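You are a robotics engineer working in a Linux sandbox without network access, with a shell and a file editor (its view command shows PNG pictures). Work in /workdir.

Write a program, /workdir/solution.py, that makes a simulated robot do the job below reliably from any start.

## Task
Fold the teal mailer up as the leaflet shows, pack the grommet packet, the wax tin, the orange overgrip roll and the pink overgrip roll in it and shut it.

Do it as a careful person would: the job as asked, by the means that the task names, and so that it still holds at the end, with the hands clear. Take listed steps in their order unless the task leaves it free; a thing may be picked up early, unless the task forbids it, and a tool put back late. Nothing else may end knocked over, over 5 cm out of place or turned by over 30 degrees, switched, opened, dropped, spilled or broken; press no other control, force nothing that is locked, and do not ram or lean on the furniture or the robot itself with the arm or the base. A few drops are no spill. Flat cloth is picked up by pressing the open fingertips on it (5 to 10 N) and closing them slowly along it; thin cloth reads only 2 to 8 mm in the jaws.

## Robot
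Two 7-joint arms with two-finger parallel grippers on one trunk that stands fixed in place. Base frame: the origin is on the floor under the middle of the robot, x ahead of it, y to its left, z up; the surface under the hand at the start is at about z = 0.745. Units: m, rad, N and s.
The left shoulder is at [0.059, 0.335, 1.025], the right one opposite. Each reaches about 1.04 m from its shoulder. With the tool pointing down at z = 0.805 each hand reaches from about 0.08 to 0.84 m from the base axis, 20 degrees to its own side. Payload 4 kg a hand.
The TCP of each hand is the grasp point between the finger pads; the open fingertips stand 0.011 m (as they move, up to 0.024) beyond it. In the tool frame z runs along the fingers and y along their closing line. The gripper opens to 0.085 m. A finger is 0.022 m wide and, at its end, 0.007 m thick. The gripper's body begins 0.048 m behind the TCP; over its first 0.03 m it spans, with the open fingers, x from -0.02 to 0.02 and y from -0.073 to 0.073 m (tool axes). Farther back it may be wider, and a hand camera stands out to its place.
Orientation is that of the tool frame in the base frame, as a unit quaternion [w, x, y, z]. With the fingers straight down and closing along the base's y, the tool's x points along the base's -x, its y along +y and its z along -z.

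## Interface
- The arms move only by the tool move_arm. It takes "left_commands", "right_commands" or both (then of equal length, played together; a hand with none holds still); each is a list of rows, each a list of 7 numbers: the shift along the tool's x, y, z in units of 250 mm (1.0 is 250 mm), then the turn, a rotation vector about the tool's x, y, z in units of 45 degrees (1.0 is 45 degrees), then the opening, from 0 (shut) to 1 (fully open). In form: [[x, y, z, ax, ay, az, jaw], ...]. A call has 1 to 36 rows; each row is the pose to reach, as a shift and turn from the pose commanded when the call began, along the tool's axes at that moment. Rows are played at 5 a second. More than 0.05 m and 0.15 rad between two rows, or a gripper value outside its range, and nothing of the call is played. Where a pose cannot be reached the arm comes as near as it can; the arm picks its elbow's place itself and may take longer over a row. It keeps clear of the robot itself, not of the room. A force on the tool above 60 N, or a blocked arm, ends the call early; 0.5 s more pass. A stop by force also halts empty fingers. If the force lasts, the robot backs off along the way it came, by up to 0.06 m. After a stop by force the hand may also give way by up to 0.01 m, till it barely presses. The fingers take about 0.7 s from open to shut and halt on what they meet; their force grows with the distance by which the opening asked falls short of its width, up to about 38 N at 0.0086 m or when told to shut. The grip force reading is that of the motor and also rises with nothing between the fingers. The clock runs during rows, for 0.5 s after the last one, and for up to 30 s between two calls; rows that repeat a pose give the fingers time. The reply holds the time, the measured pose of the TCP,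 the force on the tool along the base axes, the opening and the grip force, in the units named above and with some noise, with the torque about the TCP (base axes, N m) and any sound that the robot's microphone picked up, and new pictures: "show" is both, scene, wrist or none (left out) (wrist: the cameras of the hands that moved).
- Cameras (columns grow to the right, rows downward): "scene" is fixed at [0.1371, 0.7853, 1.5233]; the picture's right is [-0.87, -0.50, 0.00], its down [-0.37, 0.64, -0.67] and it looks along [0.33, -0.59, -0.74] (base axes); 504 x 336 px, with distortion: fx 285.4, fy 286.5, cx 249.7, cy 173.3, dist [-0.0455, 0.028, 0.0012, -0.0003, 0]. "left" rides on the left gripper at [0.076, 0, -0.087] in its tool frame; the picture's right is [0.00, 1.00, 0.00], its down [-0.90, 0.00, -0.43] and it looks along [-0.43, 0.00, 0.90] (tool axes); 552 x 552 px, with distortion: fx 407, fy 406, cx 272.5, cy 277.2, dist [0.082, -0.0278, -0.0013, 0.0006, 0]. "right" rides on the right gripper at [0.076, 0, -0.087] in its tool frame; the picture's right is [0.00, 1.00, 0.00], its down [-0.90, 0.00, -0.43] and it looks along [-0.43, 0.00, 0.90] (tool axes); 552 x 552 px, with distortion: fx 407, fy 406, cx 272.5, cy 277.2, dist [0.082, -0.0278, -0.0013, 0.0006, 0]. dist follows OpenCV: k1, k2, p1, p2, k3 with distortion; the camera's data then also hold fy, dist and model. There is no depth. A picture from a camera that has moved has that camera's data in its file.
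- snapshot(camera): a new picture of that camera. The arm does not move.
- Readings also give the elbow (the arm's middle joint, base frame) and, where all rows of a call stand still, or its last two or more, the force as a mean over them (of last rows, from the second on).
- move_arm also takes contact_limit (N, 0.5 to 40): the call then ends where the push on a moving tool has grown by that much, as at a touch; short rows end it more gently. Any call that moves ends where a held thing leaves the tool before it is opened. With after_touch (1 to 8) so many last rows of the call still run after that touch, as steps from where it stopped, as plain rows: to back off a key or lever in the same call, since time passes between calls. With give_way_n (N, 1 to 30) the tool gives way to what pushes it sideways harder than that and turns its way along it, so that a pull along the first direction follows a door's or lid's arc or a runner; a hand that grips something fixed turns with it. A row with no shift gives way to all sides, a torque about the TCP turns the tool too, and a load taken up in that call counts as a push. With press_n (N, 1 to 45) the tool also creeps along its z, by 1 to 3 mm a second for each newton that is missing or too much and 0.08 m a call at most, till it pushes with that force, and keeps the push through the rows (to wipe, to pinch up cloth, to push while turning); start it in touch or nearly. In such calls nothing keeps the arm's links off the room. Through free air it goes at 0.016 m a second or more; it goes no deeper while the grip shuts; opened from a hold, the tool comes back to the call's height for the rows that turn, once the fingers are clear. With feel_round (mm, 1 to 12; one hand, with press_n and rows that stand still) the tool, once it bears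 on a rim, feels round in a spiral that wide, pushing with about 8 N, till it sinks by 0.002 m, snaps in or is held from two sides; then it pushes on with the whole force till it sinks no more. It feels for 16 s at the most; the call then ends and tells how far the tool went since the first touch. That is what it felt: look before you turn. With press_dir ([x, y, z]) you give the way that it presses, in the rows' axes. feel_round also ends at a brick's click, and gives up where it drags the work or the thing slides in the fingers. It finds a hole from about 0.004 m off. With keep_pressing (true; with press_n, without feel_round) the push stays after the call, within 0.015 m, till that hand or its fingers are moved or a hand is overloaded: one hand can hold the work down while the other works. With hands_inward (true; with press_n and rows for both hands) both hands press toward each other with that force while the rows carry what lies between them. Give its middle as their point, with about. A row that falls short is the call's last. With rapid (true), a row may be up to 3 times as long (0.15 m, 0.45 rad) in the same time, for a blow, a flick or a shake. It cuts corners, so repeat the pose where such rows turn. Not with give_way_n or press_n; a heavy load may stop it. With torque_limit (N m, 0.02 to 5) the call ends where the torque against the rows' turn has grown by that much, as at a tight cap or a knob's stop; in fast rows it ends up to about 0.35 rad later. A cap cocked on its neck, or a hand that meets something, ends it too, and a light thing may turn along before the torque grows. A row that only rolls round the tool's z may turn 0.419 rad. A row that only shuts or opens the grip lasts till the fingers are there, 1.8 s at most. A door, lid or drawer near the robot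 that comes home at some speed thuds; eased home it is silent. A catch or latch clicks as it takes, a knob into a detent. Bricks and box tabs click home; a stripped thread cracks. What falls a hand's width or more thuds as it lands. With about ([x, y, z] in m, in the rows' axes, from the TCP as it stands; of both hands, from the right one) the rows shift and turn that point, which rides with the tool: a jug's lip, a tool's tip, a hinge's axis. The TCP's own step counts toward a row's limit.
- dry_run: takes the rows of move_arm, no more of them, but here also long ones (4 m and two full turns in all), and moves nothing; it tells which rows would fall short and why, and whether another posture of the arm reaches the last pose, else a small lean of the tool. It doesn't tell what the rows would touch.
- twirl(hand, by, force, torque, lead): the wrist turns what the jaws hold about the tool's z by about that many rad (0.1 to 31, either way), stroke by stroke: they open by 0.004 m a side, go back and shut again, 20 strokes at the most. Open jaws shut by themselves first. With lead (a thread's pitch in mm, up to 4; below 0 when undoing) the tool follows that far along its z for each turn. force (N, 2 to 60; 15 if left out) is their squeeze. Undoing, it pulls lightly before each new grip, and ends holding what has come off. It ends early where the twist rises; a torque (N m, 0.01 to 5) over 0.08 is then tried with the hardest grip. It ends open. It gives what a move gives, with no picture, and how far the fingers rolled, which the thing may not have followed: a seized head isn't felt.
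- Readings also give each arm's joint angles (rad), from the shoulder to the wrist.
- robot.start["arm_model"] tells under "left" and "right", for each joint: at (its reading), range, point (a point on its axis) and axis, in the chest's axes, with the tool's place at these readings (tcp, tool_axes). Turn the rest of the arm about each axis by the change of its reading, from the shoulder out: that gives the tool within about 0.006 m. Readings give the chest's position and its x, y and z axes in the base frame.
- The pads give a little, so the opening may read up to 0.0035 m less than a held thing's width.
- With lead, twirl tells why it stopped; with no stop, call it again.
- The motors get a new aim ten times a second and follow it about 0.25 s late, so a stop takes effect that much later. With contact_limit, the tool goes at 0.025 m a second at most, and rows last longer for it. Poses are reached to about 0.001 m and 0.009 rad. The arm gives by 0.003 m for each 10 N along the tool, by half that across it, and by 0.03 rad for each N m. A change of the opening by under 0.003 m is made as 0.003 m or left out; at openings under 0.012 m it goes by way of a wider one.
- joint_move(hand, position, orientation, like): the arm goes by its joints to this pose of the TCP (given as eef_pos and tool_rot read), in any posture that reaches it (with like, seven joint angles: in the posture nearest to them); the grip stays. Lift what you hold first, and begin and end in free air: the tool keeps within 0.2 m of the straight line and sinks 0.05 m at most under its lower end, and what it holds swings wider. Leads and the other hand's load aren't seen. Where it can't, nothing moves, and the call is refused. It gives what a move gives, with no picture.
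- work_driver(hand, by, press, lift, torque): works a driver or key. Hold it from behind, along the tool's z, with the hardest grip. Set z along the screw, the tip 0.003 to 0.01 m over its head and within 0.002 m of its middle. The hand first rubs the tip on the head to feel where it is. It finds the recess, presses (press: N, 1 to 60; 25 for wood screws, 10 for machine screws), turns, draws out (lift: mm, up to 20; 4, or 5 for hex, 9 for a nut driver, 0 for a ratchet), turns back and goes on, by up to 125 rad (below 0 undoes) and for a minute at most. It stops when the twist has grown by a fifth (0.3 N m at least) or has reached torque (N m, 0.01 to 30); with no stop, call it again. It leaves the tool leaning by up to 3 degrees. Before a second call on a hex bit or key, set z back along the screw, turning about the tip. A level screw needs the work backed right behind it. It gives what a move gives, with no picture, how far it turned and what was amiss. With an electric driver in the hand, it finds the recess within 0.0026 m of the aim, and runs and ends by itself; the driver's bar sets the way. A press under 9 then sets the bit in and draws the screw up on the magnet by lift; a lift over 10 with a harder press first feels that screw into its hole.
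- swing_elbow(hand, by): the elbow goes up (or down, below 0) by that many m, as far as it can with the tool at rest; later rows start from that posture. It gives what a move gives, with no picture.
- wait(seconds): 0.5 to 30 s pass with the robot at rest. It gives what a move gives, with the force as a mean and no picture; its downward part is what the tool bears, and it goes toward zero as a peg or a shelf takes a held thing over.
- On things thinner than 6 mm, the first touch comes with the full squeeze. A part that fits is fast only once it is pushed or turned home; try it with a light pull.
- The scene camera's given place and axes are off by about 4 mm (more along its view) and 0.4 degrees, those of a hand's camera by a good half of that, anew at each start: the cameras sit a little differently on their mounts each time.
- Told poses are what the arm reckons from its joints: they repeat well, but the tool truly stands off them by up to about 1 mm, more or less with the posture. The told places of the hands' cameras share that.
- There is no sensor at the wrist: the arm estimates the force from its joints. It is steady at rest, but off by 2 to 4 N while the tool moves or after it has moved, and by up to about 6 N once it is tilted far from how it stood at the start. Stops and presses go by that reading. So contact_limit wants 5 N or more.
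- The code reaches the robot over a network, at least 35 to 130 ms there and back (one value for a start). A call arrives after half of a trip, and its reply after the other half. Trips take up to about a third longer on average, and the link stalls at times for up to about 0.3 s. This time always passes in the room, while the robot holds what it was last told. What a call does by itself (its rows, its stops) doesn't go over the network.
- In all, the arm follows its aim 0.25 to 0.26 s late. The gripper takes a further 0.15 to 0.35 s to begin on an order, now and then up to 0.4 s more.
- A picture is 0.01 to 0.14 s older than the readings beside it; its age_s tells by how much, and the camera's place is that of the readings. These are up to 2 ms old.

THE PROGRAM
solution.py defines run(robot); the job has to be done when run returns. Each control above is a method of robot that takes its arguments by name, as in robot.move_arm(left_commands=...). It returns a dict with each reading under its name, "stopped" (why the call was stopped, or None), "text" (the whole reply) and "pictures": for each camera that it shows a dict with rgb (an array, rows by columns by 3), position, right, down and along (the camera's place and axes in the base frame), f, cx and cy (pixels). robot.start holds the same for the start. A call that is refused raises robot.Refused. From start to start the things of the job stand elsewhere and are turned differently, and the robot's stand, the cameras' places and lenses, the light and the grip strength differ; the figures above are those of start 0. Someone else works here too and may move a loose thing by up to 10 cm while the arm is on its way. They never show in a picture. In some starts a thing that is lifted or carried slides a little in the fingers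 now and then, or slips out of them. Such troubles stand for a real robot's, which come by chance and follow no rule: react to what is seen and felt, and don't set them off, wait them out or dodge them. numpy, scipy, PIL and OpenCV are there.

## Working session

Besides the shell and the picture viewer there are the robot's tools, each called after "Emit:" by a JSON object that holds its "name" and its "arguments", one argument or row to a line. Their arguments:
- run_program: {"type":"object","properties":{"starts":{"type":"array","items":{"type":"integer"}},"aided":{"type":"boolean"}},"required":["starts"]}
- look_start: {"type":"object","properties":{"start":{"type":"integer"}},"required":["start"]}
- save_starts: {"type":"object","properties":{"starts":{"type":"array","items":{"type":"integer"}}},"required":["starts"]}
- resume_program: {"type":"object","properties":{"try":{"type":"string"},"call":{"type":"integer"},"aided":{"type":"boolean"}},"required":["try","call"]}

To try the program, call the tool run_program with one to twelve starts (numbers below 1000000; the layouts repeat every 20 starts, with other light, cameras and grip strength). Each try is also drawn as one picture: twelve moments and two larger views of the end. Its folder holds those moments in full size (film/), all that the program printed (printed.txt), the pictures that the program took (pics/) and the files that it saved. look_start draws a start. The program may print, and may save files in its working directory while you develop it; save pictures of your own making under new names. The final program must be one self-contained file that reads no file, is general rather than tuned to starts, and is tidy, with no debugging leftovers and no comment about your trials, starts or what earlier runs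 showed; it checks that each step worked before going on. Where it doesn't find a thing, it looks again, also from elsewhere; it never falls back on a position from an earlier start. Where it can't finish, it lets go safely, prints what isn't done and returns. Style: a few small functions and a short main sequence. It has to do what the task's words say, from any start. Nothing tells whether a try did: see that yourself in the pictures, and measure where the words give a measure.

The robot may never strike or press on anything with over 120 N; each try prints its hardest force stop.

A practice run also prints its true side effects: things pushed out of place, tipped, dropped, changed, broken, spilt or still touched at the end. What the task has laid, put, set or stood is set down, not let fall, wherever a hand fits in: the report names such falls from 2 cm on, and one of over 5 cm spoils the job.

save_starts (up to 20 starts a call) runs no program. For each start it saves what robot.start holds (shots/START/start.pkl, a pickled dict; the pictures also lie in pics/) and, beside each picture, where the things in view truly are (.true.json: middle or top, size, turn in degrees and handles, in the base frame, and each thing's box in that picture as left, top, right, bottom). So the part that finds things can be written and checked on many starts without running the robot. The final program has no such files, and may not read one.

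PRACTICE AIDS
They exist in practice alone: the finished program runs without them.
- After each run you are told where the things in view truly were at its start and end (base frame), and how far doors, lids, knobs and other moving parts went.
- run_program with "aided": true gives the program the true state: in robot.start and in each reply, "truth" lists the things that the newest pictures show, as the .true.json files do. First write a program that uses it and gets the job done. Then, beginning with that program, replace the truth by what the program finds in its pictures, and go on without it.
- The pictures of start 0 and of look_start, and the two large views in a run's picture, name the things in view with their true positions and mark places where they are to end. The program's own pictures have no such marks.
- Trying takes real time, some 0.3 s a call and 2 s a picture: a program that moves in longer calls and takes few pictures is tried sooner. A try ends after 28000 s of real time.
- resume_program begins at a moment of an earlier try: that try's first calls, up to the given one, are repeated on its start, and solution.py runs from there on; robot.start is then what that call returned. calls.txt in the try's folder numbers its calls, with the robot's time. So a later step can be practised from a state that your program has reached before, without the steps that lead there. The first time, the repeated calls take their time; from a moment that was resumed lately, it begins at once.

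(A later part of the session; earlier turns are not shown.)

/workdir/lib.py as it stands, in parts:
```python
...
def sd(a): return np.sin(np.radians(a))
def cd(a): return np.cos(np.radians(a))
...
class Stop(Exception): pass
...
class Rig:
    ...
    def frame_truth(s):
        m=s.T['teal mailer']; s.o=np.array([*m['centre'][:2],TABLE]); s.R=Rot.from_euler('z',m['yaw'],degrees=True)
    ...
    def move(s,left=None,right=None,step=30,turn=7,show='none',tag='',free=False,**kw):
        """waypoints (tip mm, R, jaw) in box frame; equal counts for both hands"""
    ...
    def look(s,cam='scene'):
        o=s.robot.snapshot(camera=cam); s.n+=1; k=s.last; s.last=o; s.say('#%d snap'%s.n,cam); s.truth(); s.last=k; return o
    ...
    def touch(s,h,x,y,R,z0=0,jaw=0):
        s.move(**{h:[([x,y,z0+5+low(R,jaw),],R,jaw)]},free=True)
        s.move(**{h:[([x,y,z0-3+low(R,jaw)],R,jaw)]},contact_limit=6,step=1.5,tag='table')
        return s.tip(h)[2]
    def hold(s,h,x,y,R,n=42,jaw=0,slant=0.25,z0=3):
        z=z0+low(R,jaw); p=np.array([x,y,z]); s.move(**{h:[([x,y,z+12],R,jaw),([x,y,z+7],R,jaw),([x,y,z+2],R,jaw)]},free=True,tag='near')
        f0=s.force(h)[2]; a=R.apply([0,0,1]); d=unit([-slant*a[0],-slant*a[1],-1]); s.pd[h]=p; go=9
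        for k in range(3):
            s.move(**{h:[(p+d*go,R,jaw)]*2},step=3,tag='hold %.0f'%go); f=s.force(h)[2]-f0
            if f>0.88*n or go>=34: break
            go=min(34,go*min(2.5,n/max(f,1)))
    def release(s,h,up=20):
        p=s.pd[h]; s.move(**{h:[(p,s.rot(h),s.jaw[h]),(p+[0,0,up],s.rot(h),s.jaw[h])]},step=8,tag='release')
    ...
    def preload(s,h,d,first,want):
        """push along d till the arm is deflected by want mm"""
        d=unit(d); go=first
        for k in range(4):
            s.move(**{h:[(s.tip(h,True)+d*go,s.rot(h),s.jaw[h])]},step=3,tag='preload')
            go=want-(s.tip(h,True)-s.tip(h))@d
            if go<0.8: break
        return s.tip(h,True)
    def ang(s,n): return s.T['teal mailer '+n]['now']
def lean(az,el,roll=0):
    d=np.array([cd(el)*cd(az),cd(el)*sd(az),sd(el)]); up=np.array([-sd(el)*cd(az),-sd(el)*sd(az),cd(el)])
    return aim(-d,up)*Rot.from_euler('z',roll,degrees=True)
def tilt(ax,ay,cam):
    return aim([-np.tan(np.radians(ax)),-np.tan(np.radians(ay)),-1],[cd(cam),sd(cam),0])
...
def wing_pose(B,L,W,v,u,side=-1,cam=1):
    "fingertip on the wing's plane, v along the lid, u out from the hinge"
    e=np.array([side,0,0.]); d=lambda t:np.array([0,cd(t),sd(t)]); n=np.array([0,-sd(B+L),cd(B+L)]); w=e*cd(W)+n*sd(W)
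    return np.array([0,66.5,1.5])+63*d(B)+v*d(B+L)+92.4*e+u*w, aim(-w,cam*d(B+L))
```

```bash
cd /workdir && ls && cat lib.py && cat exp.py && cat mk.sh lg
```

```text
__pycache__
chain.py
chk.py
col.py
exp.py
kin.py
lg
lib.py
mk.sh
pics
runs
shots
solution.py
start0
tab.py
v
vis.py
import numpy as np, pickle, time
from scipy.spatial.transform import Rotation as Rot
from PIL import Image
TABLE=0.745
np.set_printoptions(suppress=True)
def quat(q): return Rot.from_quat([q[1],q[2],q[3],q[0]])
def unit(v): v=np.array(v,float); return v/np.linalg.norm(v)
def aim(z,x):
    z=unit(z); x=np.array(x,float); x=unit(x-z*(x@z)); return Rot.from_matrix(np.c_[x,np.cross(z,x),z])
def ext(jaw): return 0.011+np.sqrt(0.05715**2-(jaw*0.0425-0.0049)**2)-0.0439+0.0009*jaw
def sd(a): return np.sin(np.radians(a))
def cd(a): return np.cos(np.radians(a))
SH={'outer wall':'O','wall top':'T','inner wall':'I','back ear':'be','front ear':'fe','lid wing':'W','back wall':'B','front wall':'F','tuck flap':'K','lid':'L'}
class Stop(Exception): pass
def run(robot):
    try: main(robot)
    except Stop: print('STOP')
class Rig:
    def __init__(s,robot):
        s.robot=robot; s.last=robot.start; s.cmd={}; s.n=0; s.log=open('log.txt','w'); s.T={}; s.known={'left':3,'right':3}; s.pd={}
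        for h in('left','right'):
            s.sync(h); 
        s.jaw={h:min(1,s.last[h+'_grip_width']/0.085) for h in('left','right')}
        s.o=np.array([0,0,TABLE]); s.R=Rot.identity(); s.truth()
    def say(s,*a): print(*a,file=s.log,flush=True)
    def sync(s,h): s.cmd[h]=(np.array(s.last[h+'_eef_pos']),quat(s.last[h+'_tool_rot']))
    def truth(s):
        t=s.last.get('truth')
        if not t: return
        if isinstance(t,dict): t=t['things']
        out=[]
        for x in t:
            s.T[x['name']]=x
            if 'now' in x:
                n=x['name'].replace('teal mailer ','')
                side=n[0] if n.startswith(('left','right')) else ''
                if abs(x['now'])>0.5: out.append(side+SH[n.replace('left ','').replace('right ','')]+'=%.1f'%x['now'])
        m=s.T.get('teal mailer')
        s.say('   TRUE',m and (m['centre'],m['yaw'],m['tilt']),' '.join(sorted(set(out))))
    def frame_truth(s):
        m=s.T['teal mailer']; s.o=np.array([*m['centre'][:2],TABLE]); s.R=Rot.from_euler('z',m['yaw'],degrees=True)
    def world(s,tip,R,jaw):
        Rw=s.R*R; return (s.o+s.R.apply(np.array(tip)/1000)-Rw.apply([0,0,ext(jaw)]),Rw,jaw)
    def tip(s,h,cmd=False):
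        p,R=s.cmd[h] if cmd else (np.array(s.last[h+'_eef_pos']),quat(s.last[h+'_tool_rot']))
        return s.R.inv().apply(p+R.apply([0,0,ext(s.jaw[h])])-s.o)*1000
    def rot(s,h): return s.R.inv()*s.cmd[h][1]
    def force(s,h): return s.R.inv().apply(s.last[h+'_ft_force'])
    def move(s,left=None,right=None,step=30,turn=7,show='none',tag='',free=False,**kw):
        """waypoints (tip mm, R, jaw) in box frame; equal counts for both hands"""
        W={h:w for h,w in(('left',left),('right',right)) if w}
        cur={h:(s.tip(h,True),s.rot(h),s.jaw[h]) for h in W}; rows={h:[] for h in W}
        for i in range(len(next(iter(W.values())))):
            n=1
            for h in W:
                a,b=cur[h],W[h][i]
                n=max(n,int(np.ceil(np.linalg.norm(np.array(b[0])-a[0])/step-1e-6)),int(np.ceil(np.degrees((a[1].inv()*b[1]).magnitude())/turn-1e-6)))
            for h in W:
                a,b=cur[h],W[h][i]; r=(a[1].inv()*b[1]).as_rotvec()
                for k in range(1,n+1):
                    t=k/n; rows[h].append(s.world(a[0]+(np.array(b[0])-a[0])*t,a[1]*Rot.from_rotvec(r*t),a[2]+(b[2]-a[2])*t))
                cur[h]=(np.array(b[0],float),b[1],b[2])
        N=len(next(iter(rows.values())))
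        for i in range(0,N,36):
            args={}; start={h:(*s.cmd[h],0) for h in W}
            for h in W:
                p0,R0=s.cmd[h]
                args[h+'_commands']=[[*map(float,R0.inv().apply(p-p0)/0.25),*map(float,(R0.inv()*R).as_rotvec()/(np.pi/4)),float(j)] for p,R,j in rows[h][i:i+36]]
            s.last=s.robot.move_arm(**args,show=show if i+36>=N else 'none',**kw); s.n+=1
            for h in W:
                p,R,j=rows[h][i:i+36][-1]; s.cmd[h]=(p,R); s.jaw[h]=j
            want={h:s.tip(h,True) for h in W}; err={h:np.degrees((s.cmd[h][1].inv()*quat(s.last[h+'_tool_rot'])).magnitude()) for h in W}
            for h in W:
                if s.last['stopped'] and 'row\'s line' in s.last['text']: s.on_line(h,[start[h]]+rows[h][i:i+36])
                elif s.last['stopped'] or 'press_n' in kw: s.sync(h); s.known[h]=0
                elif free:
                    s.known[h]+=1; g=1/s.known[h]; p,R=s.cmd[h]
                    s.cmd[h]=(p+g*(np.array(s.last[h+'_eef_pos'])-p),R*Rot.from_rotvec(g*(R.inv()*quat(s.last[h+'_tool_rot'])).as_rotvec()))
            extra=[l for l in s.last['text'].split('\n') if not l.startswith(('left_','right_','chest','time','left joints','right joints','truth','stops so far'))]
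            s.say('#%d'%s.n,tag,*['%s%s d%s a%.1f F%s'%(h[0].upper(),s.tip(h).round(1),(s.tip(h)-want[h]).round(1),err[h],s.force(h).round(0)) for h in W],*[e.replace('the force on the tool changed by as much as was asked; the commanded pose now lies on the row\'s line, as far along as the tool got','touch')[:200] for e in extra if 'row\'s line' not in e],'T' if 'row\'s line' in s.last['text'] else '')
            if 'out of reach' in s.last['text']: raise Stop()
            if s.last['stopped'] and 'row\'s line' not in s.last['text']: raise Stop()
            if s.last['stopped']: break
        if show!='none': s.truth()
        return s.last
    def on_line(s,h,rows):
        m=np.array(s.last[h+'_eef_pos']); best=None
        for a,b in zip(rows,rows[1:]):
            e=b[0]-a[0]; t=np.clip((m-a[0])@e/max(e@e,1e-12),0,1); p=a[0]+t*e
            if best is None or np.linalg.norm(m-p)<best[0]: best=(np.linalg.norm(m-p),p,a[1]*Rot.from_rotvec(t*(a[1].inv()*b[1]).as_rotvec()))
        s.cmd[h]=best[1:]
    def look(s,cam='scene'):
        o=s.robot.snapshot(camera=cam); s.n+=1; k=s.last; s.last=o; s.say('#%d snap'%s.n,cam); s.truth(); s.last=k; return o
    def down(s,h): return [float(v) for v in s.cmd[h][1].inv().apply([0,0,-1])]
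    def touch(s,h,x,y,R,z0=0,jaw=0):
        s.move(**{h:[([x,y,z0+5+low(R,jaw),],R,jaw)]},free=True)
        s.move(**{h:[([x,y,z0-3+low(R,jaw)],R,jaw)]},contact_limit=6,step=1.5,tag='table')
        return s.tip(h)[2]
    def hold(s,h,x,y,R,n=42,jaw=0,slant=0.25,z0=3):
        z=z0+low(R,jaw); p=np.array([x,y,z]); s.move(**{h:[([x,y,z+12],R,jaw),([x,y,z+7],R,jaw),([x,y,z+2],R,jaw)]},free=True,tag='near')
        f0=s.force(h)[2]; a=R.apply([0,0,1]); d=unit([-slant*a[0],-slant*a[1],-1]); s.pd[h]=p; go=9
        for k in range(3):
            s.move(**{h:[(p+d*go,R,jaw)]*2},step=3,tag='hold %.0f'%go); f=s.force(h)[2]-f0
            if f>0.88*n or go>=34: break
            go=min(34,go*min(2.5,n/max(f,1)))
    def release(s,h,up=20):
        p=s.pd[h]; s.move(**{h:[(p,s.rot(h),s.jaw[h]),(p+[0,0,up],s.rot(h),s.jaw[h])]},step=8,tag='release')
    def reset(s,h,tip=None):
        t=s.last['time']; p,R,_=s.world(s.tip(h) if tip is None else tip,s.rot(h),s.jaw[h]); q=R.as_quat()
        s.last=s.robot.joint_move(hand=h,position=[float(v) for v in p],orientation=[float(v) for v in q[[3,0,1,2]]],like=s.last[h+'_joint angles']); s.n+=1
        s.cmd[h]=(np.array(p),R); s.known[h]=99; s.say('#%d reset'%s.n,h,(s.tip(h)-s.tip(h,True)).round(1),'dt %.1f'%(s.last['time']-t))
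    def preload(s,h,d,first,want):
        """push along d till the arm is deflected by want mm"""
        d=unit(d); go=first
        for k in range(4):
            s.move(**{h:[(s.tip(h,True)+d*go,s.rot(h),s.jaw[h])]},step=3,tag='preload')
            go=want-(s.tip(h,True)-s.tip(h))@d
            if go<0.8: break
        return s.tip(h,True)
    def ang(s,n): return s.T['teal mailer '+n]['now']
def lean(az,el,roll=0):
    d=np.array([cd(el)*cd(az),cd(el)*sd(az),sd(el)]); up=np.array([-sd(el)*cd(az),-sd(el)*sd(az),cd(el)])
    return aim(-d,up)*Rot.from_euler('z',roll,degrees=True)
def tilt(ax,ay,cam):
    return aim([-np.tan(np.radians(ax)),-np.tan(np.radians(ay)),-1],[cd(cam),sd(cam),0])
def low(R,jaw=0):
    "height of tip centre when lowest pad corner touches"
    m=R.as_matrix(); return 11*abs(m[2,0])+(6.5+42.5*jaw)*abs(m[2,1])
def wing_pose(B,L,W,v,u,side=-1,cam=1):
    "fingertip on the wing's plane, v along the lid, u out from the hinge"
    e=np.array([side,0,0.]); d=lambda t:np.array([0,cd(t),sd(t)]); n=np.array([0,-sd(B+L),cd(B+L)]); w=e*cd(W)+n*sd(W)
    return np.array([0,66.5,1.5])+63*d(B)+v*d(B+L)+92.4*e+u*w, aim(-w,cam*d(B+L))
def main(robot):
    r=Rig(robot); r.frame_truth(); V=tilt(0,0,0); Rh=lean(-52,36,-50)
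    r.move(left=[([-160,210,100],V,0),([-161,210,20],V,0)],right=[([150,-40,200],tilt(0,0,-90),0),([0,200,50],Rh,0)],free=True)
    r.hold('right',0,205,Rh,35)
    z=r.touch('left',-161,210,V)-0.3
    r.move(left=[([-160,210,z],V,0)]); x=r.preload('left',[1,0,0],9,5.5)[0]
    arc=lambda a,rad,dz=0:([x+48-rad*cd(a),210,rad*sd(a)-dz],V,0)
    r.move(left=[arc(a,48) for a in range(3,46,3)],show='scene')
    r.move(left=[arc(45,54),arc(25,62,8),arc(15,62,10)],step=8,show='scene')
    r.move(left=[arc(a,52,10) for a in range(18,69,5)],show='scene')
    if r.ang('left lid wing')<30: raise Stop()
    r.move(left=[([-150,210,42],V,0),([-175,210,20],lean(180,40),0)],free=True)
    r.release('right')
    r.move(right=[([-30,-43,50],Rh,0)],free=True,show='scene')
    r.frame_truth()
    r.hold('right',-30,-43,Rh,45)
    r.move(left=[([-160,210,11],lean(180,35),0),([-140,210,11],lean(180,35),0),([-128,210,12],lean(180,25),0),([-100,210,12],lean(180,25),0)],step=8,show='scene')
    r.move(left=[([-70,210,12],lean(180,25),0)],step=6,turn=3,show='scene')
    r.move(left=[([-68,195,36],lean(178,18),0)],step=6,turn=3,show='scene')
    if r.ang('back wall')<8: raise Stop()
    for y,z,az,el in((137,40,168,18),(120,57,165,21),(101,70,162,25),(80,76,160,30),(51,76,160,38),(32,69,165,45),(22,62,168,49),(12,54,170,52)):
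        r.move(left=[([-68,y,z],lean(az,el),0)],step=6,turn=3,show='scene')
    r.move(left=[([-68,32,69],lean(165,45),0),([-68,80,78],lean(160,30),0),([-68,125,65],lean(160,25),0)],step=10,show='scene')
    r.release('right')
cat lib.py exp.py > solution.py; python3 -m py_compile solution.py
#!/bin/sh
d=$(ls -d /workdir/runs/*|tail -1); cat ${2:-$d}/log.txt | sed -e 's/\([0-9]\)\. /\1 /g; s/\.\]/]/g; s/  */ /g; s/\[ /[/g; s/ \]/]/g; s/, 0\.74[67]\]//; s/TRUE //' | awk '/^#/{printf "\n%s",$0;next}{printf " %s",$0}' | grep -v -e ' near ' -e ' table ' | tail -${1:-40}; echo
```

```bash
cd /workdir && cat col.py && cat vis.py && cat kin.py
```

```text
import numpy as np
from scipy.spatial.transform import Rotation as Rot
from scipy.spatial import cKDTree
from lib import aim,sd,cd,ext,unit
from kin import ARM
def prism(poly,x0,x1,d=4):
    P=np.array(poly,float); out=[]
    for a,b in zip(P,np.roll(P,-1,0)):
        n=int(np.linalg.norm(b-a)/d)+1; out+= [a+(b-a)*k/n for k in range(n)]
    E=np.array(out); pts=[np.c_[np.full(len(E),x),E] for x in np.linspace(x0,x1,int((x1-x0)/d)+2)]
    G=np.stack(np.meshgrid(np.arange(P[:,0].min(),P[:,0].max(),d),np.arange(P[:,1].min(),P[:,1].max(),d)),-1).reshape(-1,2); G=G[sdf(P,G)<0]
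    return np.vstack(pts+[np.c_[np.full(len(G),x),G] for x in(x0,x1)])
def sdf(P,Q):
    d=np.full(len(Q),1e9); ins=np.zeros(len(Q),bool)
    for a,b in zip(P,np.roll(P,-1,0)):
        e=b-a; t=np.clip((Q-a)@e/(e@e),0,1); d=np.minimum(d,np.linalg.norm(Q-a-t[:,None]*e,axis=1))
        if a[1]!=b[1]: ins^=((a[1]>Q[:,1])!=(b[1]>Q[:,1]))&(Q[:,0]<a[0]+(Q[:,1]-a[1])*e[0]/e[1])
    return np.where(ins,-d,d)
def rect(a,b,c,d): return [(a,c),(b,c),(b,d),(a,d)]
def cyl(r,h0,h1,d=7):
    a=np.arange(0,2*np.pi,d/r); return np.vstack([np.c_[r*np.cos(a),r*np.sin(a),0*a+h] for h in np.arange(h0,h1,d)])
_c={}
def grip(jaw):
    jaw=round(jaw,2)
    if jaw in _c: return _c[jaw]
    g=jaw*42.5; s=(ext(jaw)-ext(0))*1000; k=62+13*np.sqrt(jaw); kh=86+(103+13-86)*jaw**0.7+s
    m=lambda P:np.vstack([P,P*[1,-1,1]])
    parts={'pad':m(prism(rect(g,g+6.5,0,37),-11,11,2.5)),'back':m(prism(rect(g+6.5,g+12.5,6,41),-10,10,3)),
     'link':m(prism([(g+1,38),(g+14,40),(g+30,44),(k,kh-3),(k-3,kh+6),(40,104+s),(8,80+s)],-14,14)),
     'link2':m(prism([(g*.7+2,60+s/2),(g*.7+18,60+s/2),(k-20,kh),(20,105+s),(2,85+s)],-19.5,19.5,5)),
     'palm':prism([(-20,72+s),(20,72+s),(42,104+s),(38,125+s),(-38,125+s),(-42,104+s)],-16,16,5),
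     'body':cyl(38,125+s,168+s),'box':prism(rect(-16,16,106+s,143+s),-55,-30,6),
     'cam':np.vstack([prism(rect(-16,16,108+s,141+s),62,99,6),prism(rect(-5,5,130+s,152+s),36,62,6)]),
     'wrist':np.vstack([cyl(46,168+s,380+s,9),prism(rect(-46,46,168+s,200+s),0,80,8)])}
    _c[jaw]={n:P*[1,1,-1] for n,P in parts.items()}; return _c[jaw]
def hand(tip,R,jaw): return {n:R.apply(P)+tip for n,P in grip(jaw).items()}
EAR=[(0,2.5),(58,2.5),(62,6.5),(62,44.5),(37,58.5),(0,60.5)]
WING=[(0,2),(18.6,8.5),(30.6,23.5),(42.6,41.5),(53,59),(53,104),(0,122.5)]
def panels(B=0,F=0,L=0,K=0,**a):
    """name -> (origin, u, v, polygon); mid-plane"""
    X=np.array([1.,0,0]);Y=np.array([0,1.,0]);Z=np.array([0,0,1.]); o={}
    o['base']=(Z*1.5,X,Y,rect(-103,103,-66.5,66.5))
    d=lambda e,t:e*cd(t)+Z*sd(t); n=lambda e,t:-e*sd(t)+Z*cd(t)
    pb=Y*66.5+Z*1.5; pf=-Y*66.5+Z*1.5; pl=pb+63*d(Y,B); pk=pl+129.5*d(Y,B+L)
    o['B']=(pb,X,d(Y,B),rect(-100,100,0,63)); o['F']=(pf,X,d(-Y,F),rect(-100,100,0,61.5))
    o['L']=(pl,X,d(Y,B+L),rect(-92.4,92.4,0,129.5)); o['K']=(pk,X,d(Y,B+L+K),[(-87.4,0),(87.4,0),(87.4,40),(81,51),(68,56.5),(-68,56.5),(-81,51),(-87.4,40)])
    for k,s in(('l',-1),('r',1)):
        g=lambda q:a.get(k+q,a.get(q,0)); e=s*X
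        o[k+'be']=(pb+100*e,e*cd(g('be'))+n(Y,B)*sd(g('be')),d(Y,B),EAR); o[k+'fe']=(pf+100*e,e*cd(g('fe'))+n(-Y,F)*sd(g('fe')),d(-Y,F),EAR)
        o[k+'W']=(pl+92.4*e,e*cd(g('W'))+n(Y,B+L)*sd(g('W')),d(Y,B+L),WING)
        po=103.2*e+1.5*Z; pt=po+63.1*d(e,g('O')); pi=pt+6.7*d(e,g('O')+g('T'))
        o[k+'O']=(po,d(e,g('O')),Y,rect(0,63.1,-67.5,67.5)); o[k+'T']=(pt,d(e,g('O')+g('T')),Y,rect(0,6.7,-64,64))
        o[k+'I']=(pi,d(e,g('O')+g('T')+g('I')),Y,[(0,-63.5),(61.5,-60),(61.5,60),(0,63.5)])
    return o
def gaps(H,P,lim=12):
    out=[]
    for hn,Q in H.items():
        z=Q[:,2].min()
        if z<lim: out.append((z,hn,'table'))
        for pn,(o,u,v,poly) in P.items():
            if pn=='base' and hn in('pad','back'): continue
            D=Q-o; w=D@np.cross(u,v); m=np.abs(w)<lim+2
            if not m.any(): continue
            s=sdf(np.array(poly,float),np.c_[D[m]@u,D[m]@v]); g=np.hypot(np.maximum(s,0),np.maximum(np.abs(w[m])-1.5,0)).min()
            if (s<0).any() and w[m][s<0].min()<-1.5 and w[m][s<0].max()>1.5 and g<1: g=max(s[np.abs(w[m])<3].min(),-min(-w[m][s<0].min(),w[m][s<0].max()))
            if g<lim: out.append((g,hn,pn))
    return sorted(out)
def fmt(G): return ' '.join('%s-%s:%.0f'%(a,b,g) for g,a,b in G)
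def between(H1,H2):
    t=cKDTree(np.vstack(list(H2.values()))); return min((t.query(Q)[0].min(),n) for n,Q in H1.items())
def lean(az,el,roll=0):
    """hand lies from the tip toward azimuth az (deg from +X, ccw), elevation el; roll 0: camera on top"""
    d=np.array([cd(el)*cd(az),cd(el)*sd(az),sd(el)]); up=np.array([-sd(el)*cd(az),-sd(el)*sd(az),cd(el)])
    return aim(-d,up)*Rot.from_euler('z',roll,degrees=True)
import json
LAY=[];LEAF=[]
for i in range(20):
    T={}
    for c in ['scene','left','right']:
        for t in json.load(open(f'/workdir/shots/{i}/pics/000_{c}.true.json'))['things']: T[t['name']]=t
    m=T['teal mailer']; LAY.append((*m['centre'][:2],m['yaw'])); LEAF.append(T.get('mailer leaflet'))
def reach(h,W,lay,q=None,shift=(0,0)):
    x,y,yaw=lay; Rb=Rot.from_euler('z',yaw,degrees=True); a=ARM[h]; q=a.q0 if q is None else q; E=[];Q=[]
    for tip,R,jaw in W:
        Rw=Rb*R; p=np.array([x+shift[0],y+shift[1],.745])+Rb.apply(np.array(tip)/1000)-Rw.apply([0,0,ext(jaw)])
        q,w=a.follow(q,p,Rw.as_matrix()); E.append(w); Q.append(q)
    return np.array(E),np.array(Q)
def reach_all(h,W,shift=(0,0),lays=(0,2,7,8,11,13,17,18)):
    a=ARM[h]
    for i in lays:
        E,Q=reach(h,W,LAY[i],shift=shift); m=np.minimum(Q-a.lim[:,0],a.lim[:,1]-Q)
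        print(i,LAY[i],'err',{k:round(e*1000) for k,e in enumerate(E) if e>0.002},'margin',m.min(0).round(2))
def tilt(ax,ay,xdir):
    """hand leans by ax deg toward +X and ay deg toward +Y"""
    return aim([-np.tan(np.radians(ax)),-np.tan(np.radians(ay)),-1],xdir)
def leaflet(H,foot):
    return min(((foot-Q[:,1])*sd(54)+Q[:,2]*cd(54)).min() for Q in H.values())
from lib import tilt,lean,low
import json,numpy as np,cv2
from PIL import Image
def load(p):
    c=json.load(open(p+'.json')); c['rgb']=np.array(Image.open(p+'.png').convert('RGB')); return c
def proj(c,P):
    d=np.asarray(P,float)-c['position']; z=d@np.array(c['along']); x=d@np.array(c['right'])/z; y=d@np.array(c['down'])/z
    k1,k2,p1,p2,k3=c['dist']; r=x*x+y*y; g=1+k1*r+k2*r*r+k3*r**3
    u=c['f']*(x*g+2*p1*x*y+p2*(r+2*x*x))+c['cx']; v=c['fy']*(y*g+p1*(r+2*y*y)+2*p2*x*y)+c['cy']
    bad=(z<=0)|(r>1.6); return np.stack([np.where(bad,-99,u),np.where(bad,-99,v)],-1)
def ortho(c,o,yaw,xr,yr,res,z=0.748):
    X,Y=np.meshgrid(np.arange(xr[0],xr[1],res),np.arange(yr[1],yr[0],-res)); a=np.radians(yaw)
    P=np.stack([o[0]+(X*np.cos(a)-Y*np.sin(a))/1000,o[1]+(X*np.sin(a)+Y*np.cos(a))/1000,0*X+z],-1)
    uv=proj(c,P).astype(np.float32); return cv2.remap(c['rgb'],uv[...,0],uv[...,1],cv2.INTER_CUBIC)
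import numpy as np,pickle
from scipy.spatial.transform import Rotation as Rot
S=pickle.load(open('/workdir/shots/0/start.pkl','rb'))
def rm(a,t):
    K=np.array([[0,-a[2],a[1]],[a[2],0,-a[0]],[-a[1],a[0],0]]); return np.eye(3)+np.sin(t)*K+(1-np.cos(t))*K@K
class Arm:
    def __init__(s,h):
        m=S['arm_model'][h]; c=np.array(S['chest position']); s.h=h
        s.q0=np.array(m['at']); s.lim=np.array(m['range']); s.P=np.array(m['point'])+c; s.A=np.array(m['axis']); s.A/=np.linalg.norm(s.A,axis=1)[:,None]
        s.t=np.array(m['tcp'])+c; s.R=Rot.from_matrix(np.array(m['tool_axes']).T).as_matrix()
    def fk(s,q):
        R=np.eye(3); t=np.zeros(3); P=[];A=[]
        for i in range(7):
            P.append(R@s.P[i]+t); A.append(R@s.A[i]); r=rm(s.A[i],q[i]-s.q0[i]); t=t+R@(s.P[i]-r@s.P[i]); R=R@r
        return R@s.t+t,R@s.R,np.array(P),np.array(A)
    def ik(s,q,p,R,n=40,gain=0.15):
        q=q.copy(); mid=s.lim.mean(1); half=(s.lim[:,1]-s.lim[:,0])/2
        for it in range(n):
            t,Rt,P,A=s.fk(q); e=np.r_[p-t,0.3*Rot.from_matrix(R@Rt.T).as_rotvec()]
            if it>3 and np.linalg.norm(e)<1e-4: break
            J=np.vstack([np.cross(A,t-P).T,0.3*A.T]); W=np.ones(7)
            for k in range(2):
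                Jw=J*W; Ji=Jw.T@np.linalg.inv(Jw@Jw.T+1e-4*np.eye(6)); dq=Ji@e
                if it<3:
                    u=(q-mid)/half; dq+=(np.eye(7)-Ji@Jw)@(-gain*np.sign(u)*np.clip(np.abs(u)-0.75,0,1)*4*W)
                out=((q+dq<s.lim[:,0])|(q+dq>s.lim[:,1]))
                if not out.any(): break
                W[out]=1e-3
            q=np.clip(q+dq*min(1,0.3/np.abs(dq).max()),s.lim[:,0],s.lim[:,1])
        t,Rt,P,A=s.fk(q); return q,np.linalg.norm(p-t),Rot.from_matrix(R@Rt.T).magnitude()
    def follow(s,q,p,R):
        t,Rt,_,_=s.fk(q); r=Rot.from_matrix(Rt.T@R).as_rotvec(); n=int(max(np.linalg.norm(p-t)/0.04,np.linalg.norm(r)/0.15))+1; w=0
        for k in range(1,n+1):
            q,e,a=s.ik(q,t+(p-t)*k/n,Rt@Rot.from_rotvec(r*k/n).as_matrix()); w=max(w,e+0.3*a)
        return q,w
ARM={h:Arm(h) for h in('left','right')}
if __name__=='__main__':
    a=ARM['left']
    for q,p,r in (([-0.253,0.281,-0.482,1.7,0.086,1.269,2.562],[0.4236,0.2725,1.0068],[-0.044,-0.165,0.985,-0.007]),([-0.023,0.539,-0.447,1.897,0.22,0.843,2.276],[0.4233,0.2019,0.8568],[-0.049,-0.166,0.985,-0.006])):
        print(a.fk(np.array(q))[0],p); print(a.follow(a.q0,np.array(p),Rot.from_quat(r[1:]+r[:1]).as_matrix()),q)
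```

View /workdir/start0/pics/000_scene.png

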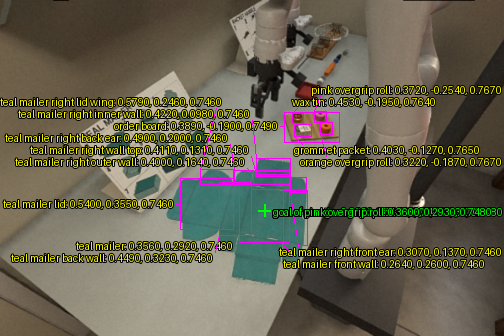

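```bash
cd /workdir && ls runs | tail -5; ls runs/023_start11 runs/023_start11/film; cat runs/023_start11/calls.txt | head -40; ./lg 40; ls v
```

```text
019_start11
020_start11
021_start11
022_start11
023_start11
runs/023_start11:
calls.txt
film
film.png
log.txt
pics
printed.txt
solution.py

runs/023_start11/film:
00_0s.png
01_6s.png
02_13s.png
03_18s.png
04_22s.png
05_24s.png
06_34s.png
07_41s.png
08_44s.png
09_45s.png
10_47s.png
11_47s.png
1 6.2 s move_arm
2 7.5 s move_arm
3 9.1 s move_arm
4 10.9 s move_arm
5 12.5 s move_arm
6 14.1 s move_arm
7 15.9 s move_arm
8 16.7 s move_arm
9 17.9 s move_arm
10 18.7 s move_arm
11 22.3 s move_arm
12 24.3 s move_arm
13 27.1 s move_arm
14 29.6 s move_arm
15 31.8 s move_arm
16 34.4 s move_arm
17 35.6 s move_arm
18 37.2 s move_arm
19 39.0 s move_arm
20 40.6 s move_arm
21 43.6 s move_arm
22 45.2 s move_arm
23 46.8 s move_arm
  ([0.457, 0.202, -92.0, 0) 
#1 L[-160.5 209.9 20.2] d[0.5 -0.1 0.2] a0.3 F[-0 -1 1] R[0.6 200.5 49.7] d[0.6 0.5 -0.3] a0.3 F[-2 -1 -2] 
#3 hold 9 R[0.3 204.7 10.9] d[-0.8 1.2 7] a0.5 F[-1 -3 5] 
#4 hold 22 R[0.3 204.8 10.3] d[-2.4 3.3 19.6] a1.5 F[3 -7 19] 
#5 hold 34 R[0.3 204.7 10.3] d[-3.8 5 30.9] a2.4 F[6 -10 30] 
#6 L[-160.7 210.7 5.5] d[0.3 0.7 0.5] a0.3 F[-0 -1 0] 
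#8 L[-160.8 210 -0.2] d[-0.8 -0 0.3] a0.3 F[0 -0 1] 
#9 preload L[-154.5 210.5 -0] d[-3.5 0.5 0.5] a0.4 F[-4 0 0] 
#10 preload L[-154.4 210.5 -0] d[-5.5 0.5 0.5] a0.5 F[-5 -0 0] 
#11 L[-141.7 210.1 35.7] d[-6.8 0.1 1.7] a0.6 F[-9 -1 2]   ([0.457, 0.202, -92.0, 0) lW=41.0
#12 L[-161 209.8 6.3] d[-0.1 -0.2 0.2] a0.2 F[0 -2 -0]   ([0.457, 0.202, -92.0, 0) lW=15.8
#13 L[-121 210.3 39.4] d[-0.6 0.3 1.1] a0.2 F[-2 0 1]   ([0.457, 0.202, -92.0, 0) lW=69.6
#14 L[-175.4 209.7 20] d[-0.4 -0.3 -0] a0.2 F[1 -2 -3] 
#15 release R[-0.1 205 32.7] d[-0.1 -0 -0] a0.2 F[-1 -1 -1] 
#16 R[-30.7 -43.2 49.4] d[-0.7 -0.2 -0.6] a0.2 F[-2 -1 -1]   ([0.457, 0.202, -92.0, 0) lW=32.0
#18 hold 9 R[-29.9 -43.3 10.6] d[-1 1.1 6.7] a0.6 F[0 -3 8] 
#19 hold 22 R[-29.8 -43.2 10.1] d[-2.5 3.4 19.4] a1.9 F[5 -4 26] 
#20 hold 34 R[-29.7 -43.2 10.2] d[-3.9 5.1 30.7] a2.9 F[8 -6 41] 
#21 L[-103 210.5 12.4] d[-3 0.5 0.4] a0.2 F[-7 -2 -3]   ([0.457, 0.202, -92.0, 0) B=1.2 lW=66.5
#22 L[-75.2 211.7 13.1] d[-5.2 1.7 1.1] a0.6 F[-8 -1 -3]   ([0.455, 0.2, -95.0, 0) lW=115.4 rO=0.8
#23 L[-69.6 196.7 36.9] d[-1.6 1.7 0.9] a0.5 F[-4 -2 -4]   ([0.455, 0.2, -95.0, 0) B=1.3 L=0.6 lW=111.1 rO=0.8

a.png
b.png
sc0.png
sc1.png
```

```bash
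cd /workdir && cat > exp.py <<'EOF'
def main(robot):
    r=Rig(robot); r.frame_truth(); V=tilt(0,0,0); Rh=lean(-52,36,-50)
    r.move(left=[([-160,210,100],V,0),([-161,210,20],V,0)],right=[([150,-40,200],tilt(0,0,-90),0),([0,200,50],Rh,0)],free=True)
    r.hold('right',0,205,Rh,35)
    z=r.touch('left',-161,210,V)-0.3
    r.move(left=[([-160,210,z],V,0)]); x=r.preload('left',[1,0,0],9,5.5)[0]
    arc=lambda a,rad,dz=0:([x+48-rad*cd(a),210,rad*sd(a)-dz],V,0)
    r.move(left=[arc(a,48) for a in range(3,46,3)])
    r.move(left=[arc(45,54),arc(25,62,8),arc(15,62,10)],step=8)
    r.move(left=[arc(a,52,10) for a in range(18,79,5)],show='scene')
    if r.ang('left lid wing')<30: raise Stop()
    wp=lambda B,W,u=23,jaw=0:(*wing_pose(B,0,W,50,u),jaw)
    r.move(left=[([-150,210,52],V,0),wp(0,50,75,.45)],free=True)
    r.release('right'); Rh=lean(-55,36,-50)
    r.move(right=[([-45,-43,50],Rh,0)],free=True,show='scene')
    r.frame_truth()
    r.hold('right',-45,-43,Rh,45)
    r.move(left=[wp(0,45,23,.45)],step=15,show='scene')
    r.move(left=[wp(0,45,23,0)],show='both')
    P=[(0,45),(20,45),(45,42),(70,32),(90,22),(115,0),(140,-22)]
    for (b0,w0),(b1,w1) in zip(P,P[1:]):
        r.move(left=[wp(b0+(b1-b0)*t,w0+(w1-w0)*t) for t in np.linspace(0,1,6)[1:]],show='scene')
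    r.move(left=[wp(b,np.interp(b,*zip(*P))) for b in range(135,74,-5)],show='scene')
    r.move(left=[wp(75,30,23,.4)],show='scene')
    r.move(left=[wp(75,30,80,.4)],show='scene')
    r.release('right')
    r.look()
EOF
sh mk.sh
```

```text
(no output)
```

Emit:
{"name": "run_program", "arguments": {
  "starts": [11],
  "aided": true
}}

```text
start 11: the program ran to its end; ended at 62 s after 33 calls; force stops 0; side effects: none; picture: runs/024_start11/film.png
truly, at the start (base frame, m): teal mailer middle [0.457, 0.202, 0.746], turned -92.0 degrees; grommet packet middle [0.446, -0.135, 0.765], turned 1.0 degrees; teal mailer inside top [0.461, 0.201, 0.748], turned -92.0 degrees; wax tin middle [0.529, -0.139, 0.764], turned -3.0 degrees; orange overgrip roll middle [0.441, -0.235, 0.767], turned -3.0 degrees; pink overgrip roll middle [0.525, -0.239, 0.767], turned 17.0 degrees; order board middle [0.485, -0.185, 0.749], turned -3.0 degrees; teal mailer back wall middle [0.555, 0.197, 0.746], turned to -0.0 degrees (shut 90.0, open 0.0); teal mailer left outer wall middle [0.462, 0.336, 0.746], turned to 0.0 degrees (shut 90.0, open 0.0); teal mailer left back ear middle [0.559, 0.327, 0.746], turned to 0.0 degrees (shut 90.0, open 0.0); teal mailer front wall middle [0.359, 0.206, 0.746], turned to 0.0 degrees (shut 90.0, open 0.0); teal mailer left wall top middle [0.464, 0.371, 0.746], turned to 0.0 degrees (shut 90.0, open 0.0); teal mailer lid middle [0.651, 0.193, 0.746], turned to 0.0 degrees (shut 90.0, open 0.0); teal mailer left front ear middle [0.365, 0.335, 0.746], turned to -0.0 degrees (shut 90.0, open 0.0); teal mailer right outer wall middle [0.451, 0.067, 0.746], turned to 0.0 degrees (shut 90.0, open 0.0); teal mailer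 right back ear middle [0.548, 0.068, 0.746], turned to 0.0 degrees (shut 90.0, open 0.0)
truly, at the end (base frame, m): teal mailer middle [0.457, 0.203, 0.746], turned -92.0 degrees; grommet packet middle [0.446, -0.135, 0.765], turned 1.0 degrees; teal mailer inside top [0.461, 0.203, 0.748], turned -92.0 degrees; wax tin middle [0.529, -0.139, 0.764], turned -3.0 degrees; orange overgrip roll middle [0.441, -0.235, 0.767], turned -3.0 degrees; pink overgrip roll middle [0.525, -0.239, 0.767], turned 17.0 degrees; teal mailer front wall middle [0.359, 0.206, 0.747], turned to 0.7 degrees (shut 90.0, open 0.0); teal mailer left lid wing middle [0.586, 0.313, 0.862], turned to 4.7 degrees (shut 90.0, open 0.0); teal mailer left front ear middle [0.365, 0.336, 0.747], turned to 0.1 degrees (shut 90.0, open 0.0); teal mailer left back ear middle [0.543, 0.329, 0.773], turned to -1.1 degrees (shut 90.0, open 0.0); teal mailer left outer wall middle [0.462, 0.338, 0.747], turned to 0.0 degrees (shut 90.0, open 0.0); teal mailer left wall top middle [0.463, 0.372, 0.747], turned to -0.0 degrees (shut 90.0, open 0.0); teal mailer left inner wall middle [0.465, 0.407, 0.747], turned to -0.0 degrees (shut 90.0, open 0.0); teal mailer back wall middle [0.538, 0.2, 0.774], turned to 62.1 degrees (shut 90.0, open 0.0); teal mailer right front ear middle [0.355, 0.077, 0.747], turned to 0.0 degrees (shut 90.0, open 0.0); teal mailer right outer wall middle [0.452, 0.068, 0.747], turned to 0.0 degrees (shut 90.0, open 0.0)
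truly, parts that move: teal mailer back wall turns from 90 (shut) to 0 (open) degrees: -0 at the start, -0 to 137.3 on the way, 62.1 at the end; teal mailer left outer wall turns from 90 (shut) to 0 (open) degrees: 0 at the start, 0 to 0.1 on the way, 0 at the end; teal mailer left back ear turns from 90 (shut) to 0 (open) degrees: 0 at the start, -4.2 to 0.1 on the way, -1.1 at the end; teal mailer front wall turns from 90 (shut) to 0 (open) degrees: 0 at the start, 0 to 0.8 on the way, 0.7 at the end; teal mailer left wall top turns from 90 (shut) to 0 (open) degrees: 0 at the start, 0 to 0 on the way, -0 at the end; teal mailer lid turns from 90 (shut) to 0 (open) degrees: 0 at the start, 0 to 3.7 on the way, 0.7 at the end; teal mailer left front ear turns from 90 (shut) to 0 (open) degrees: -0 at the start, -0 to 0.1 on the way, 0.1 at the end; teal mailer right outer wall turns from 90 (shut) to 0 (open) degrees: 0 at the start, 0 to 0 on the way, 0 at the end
```

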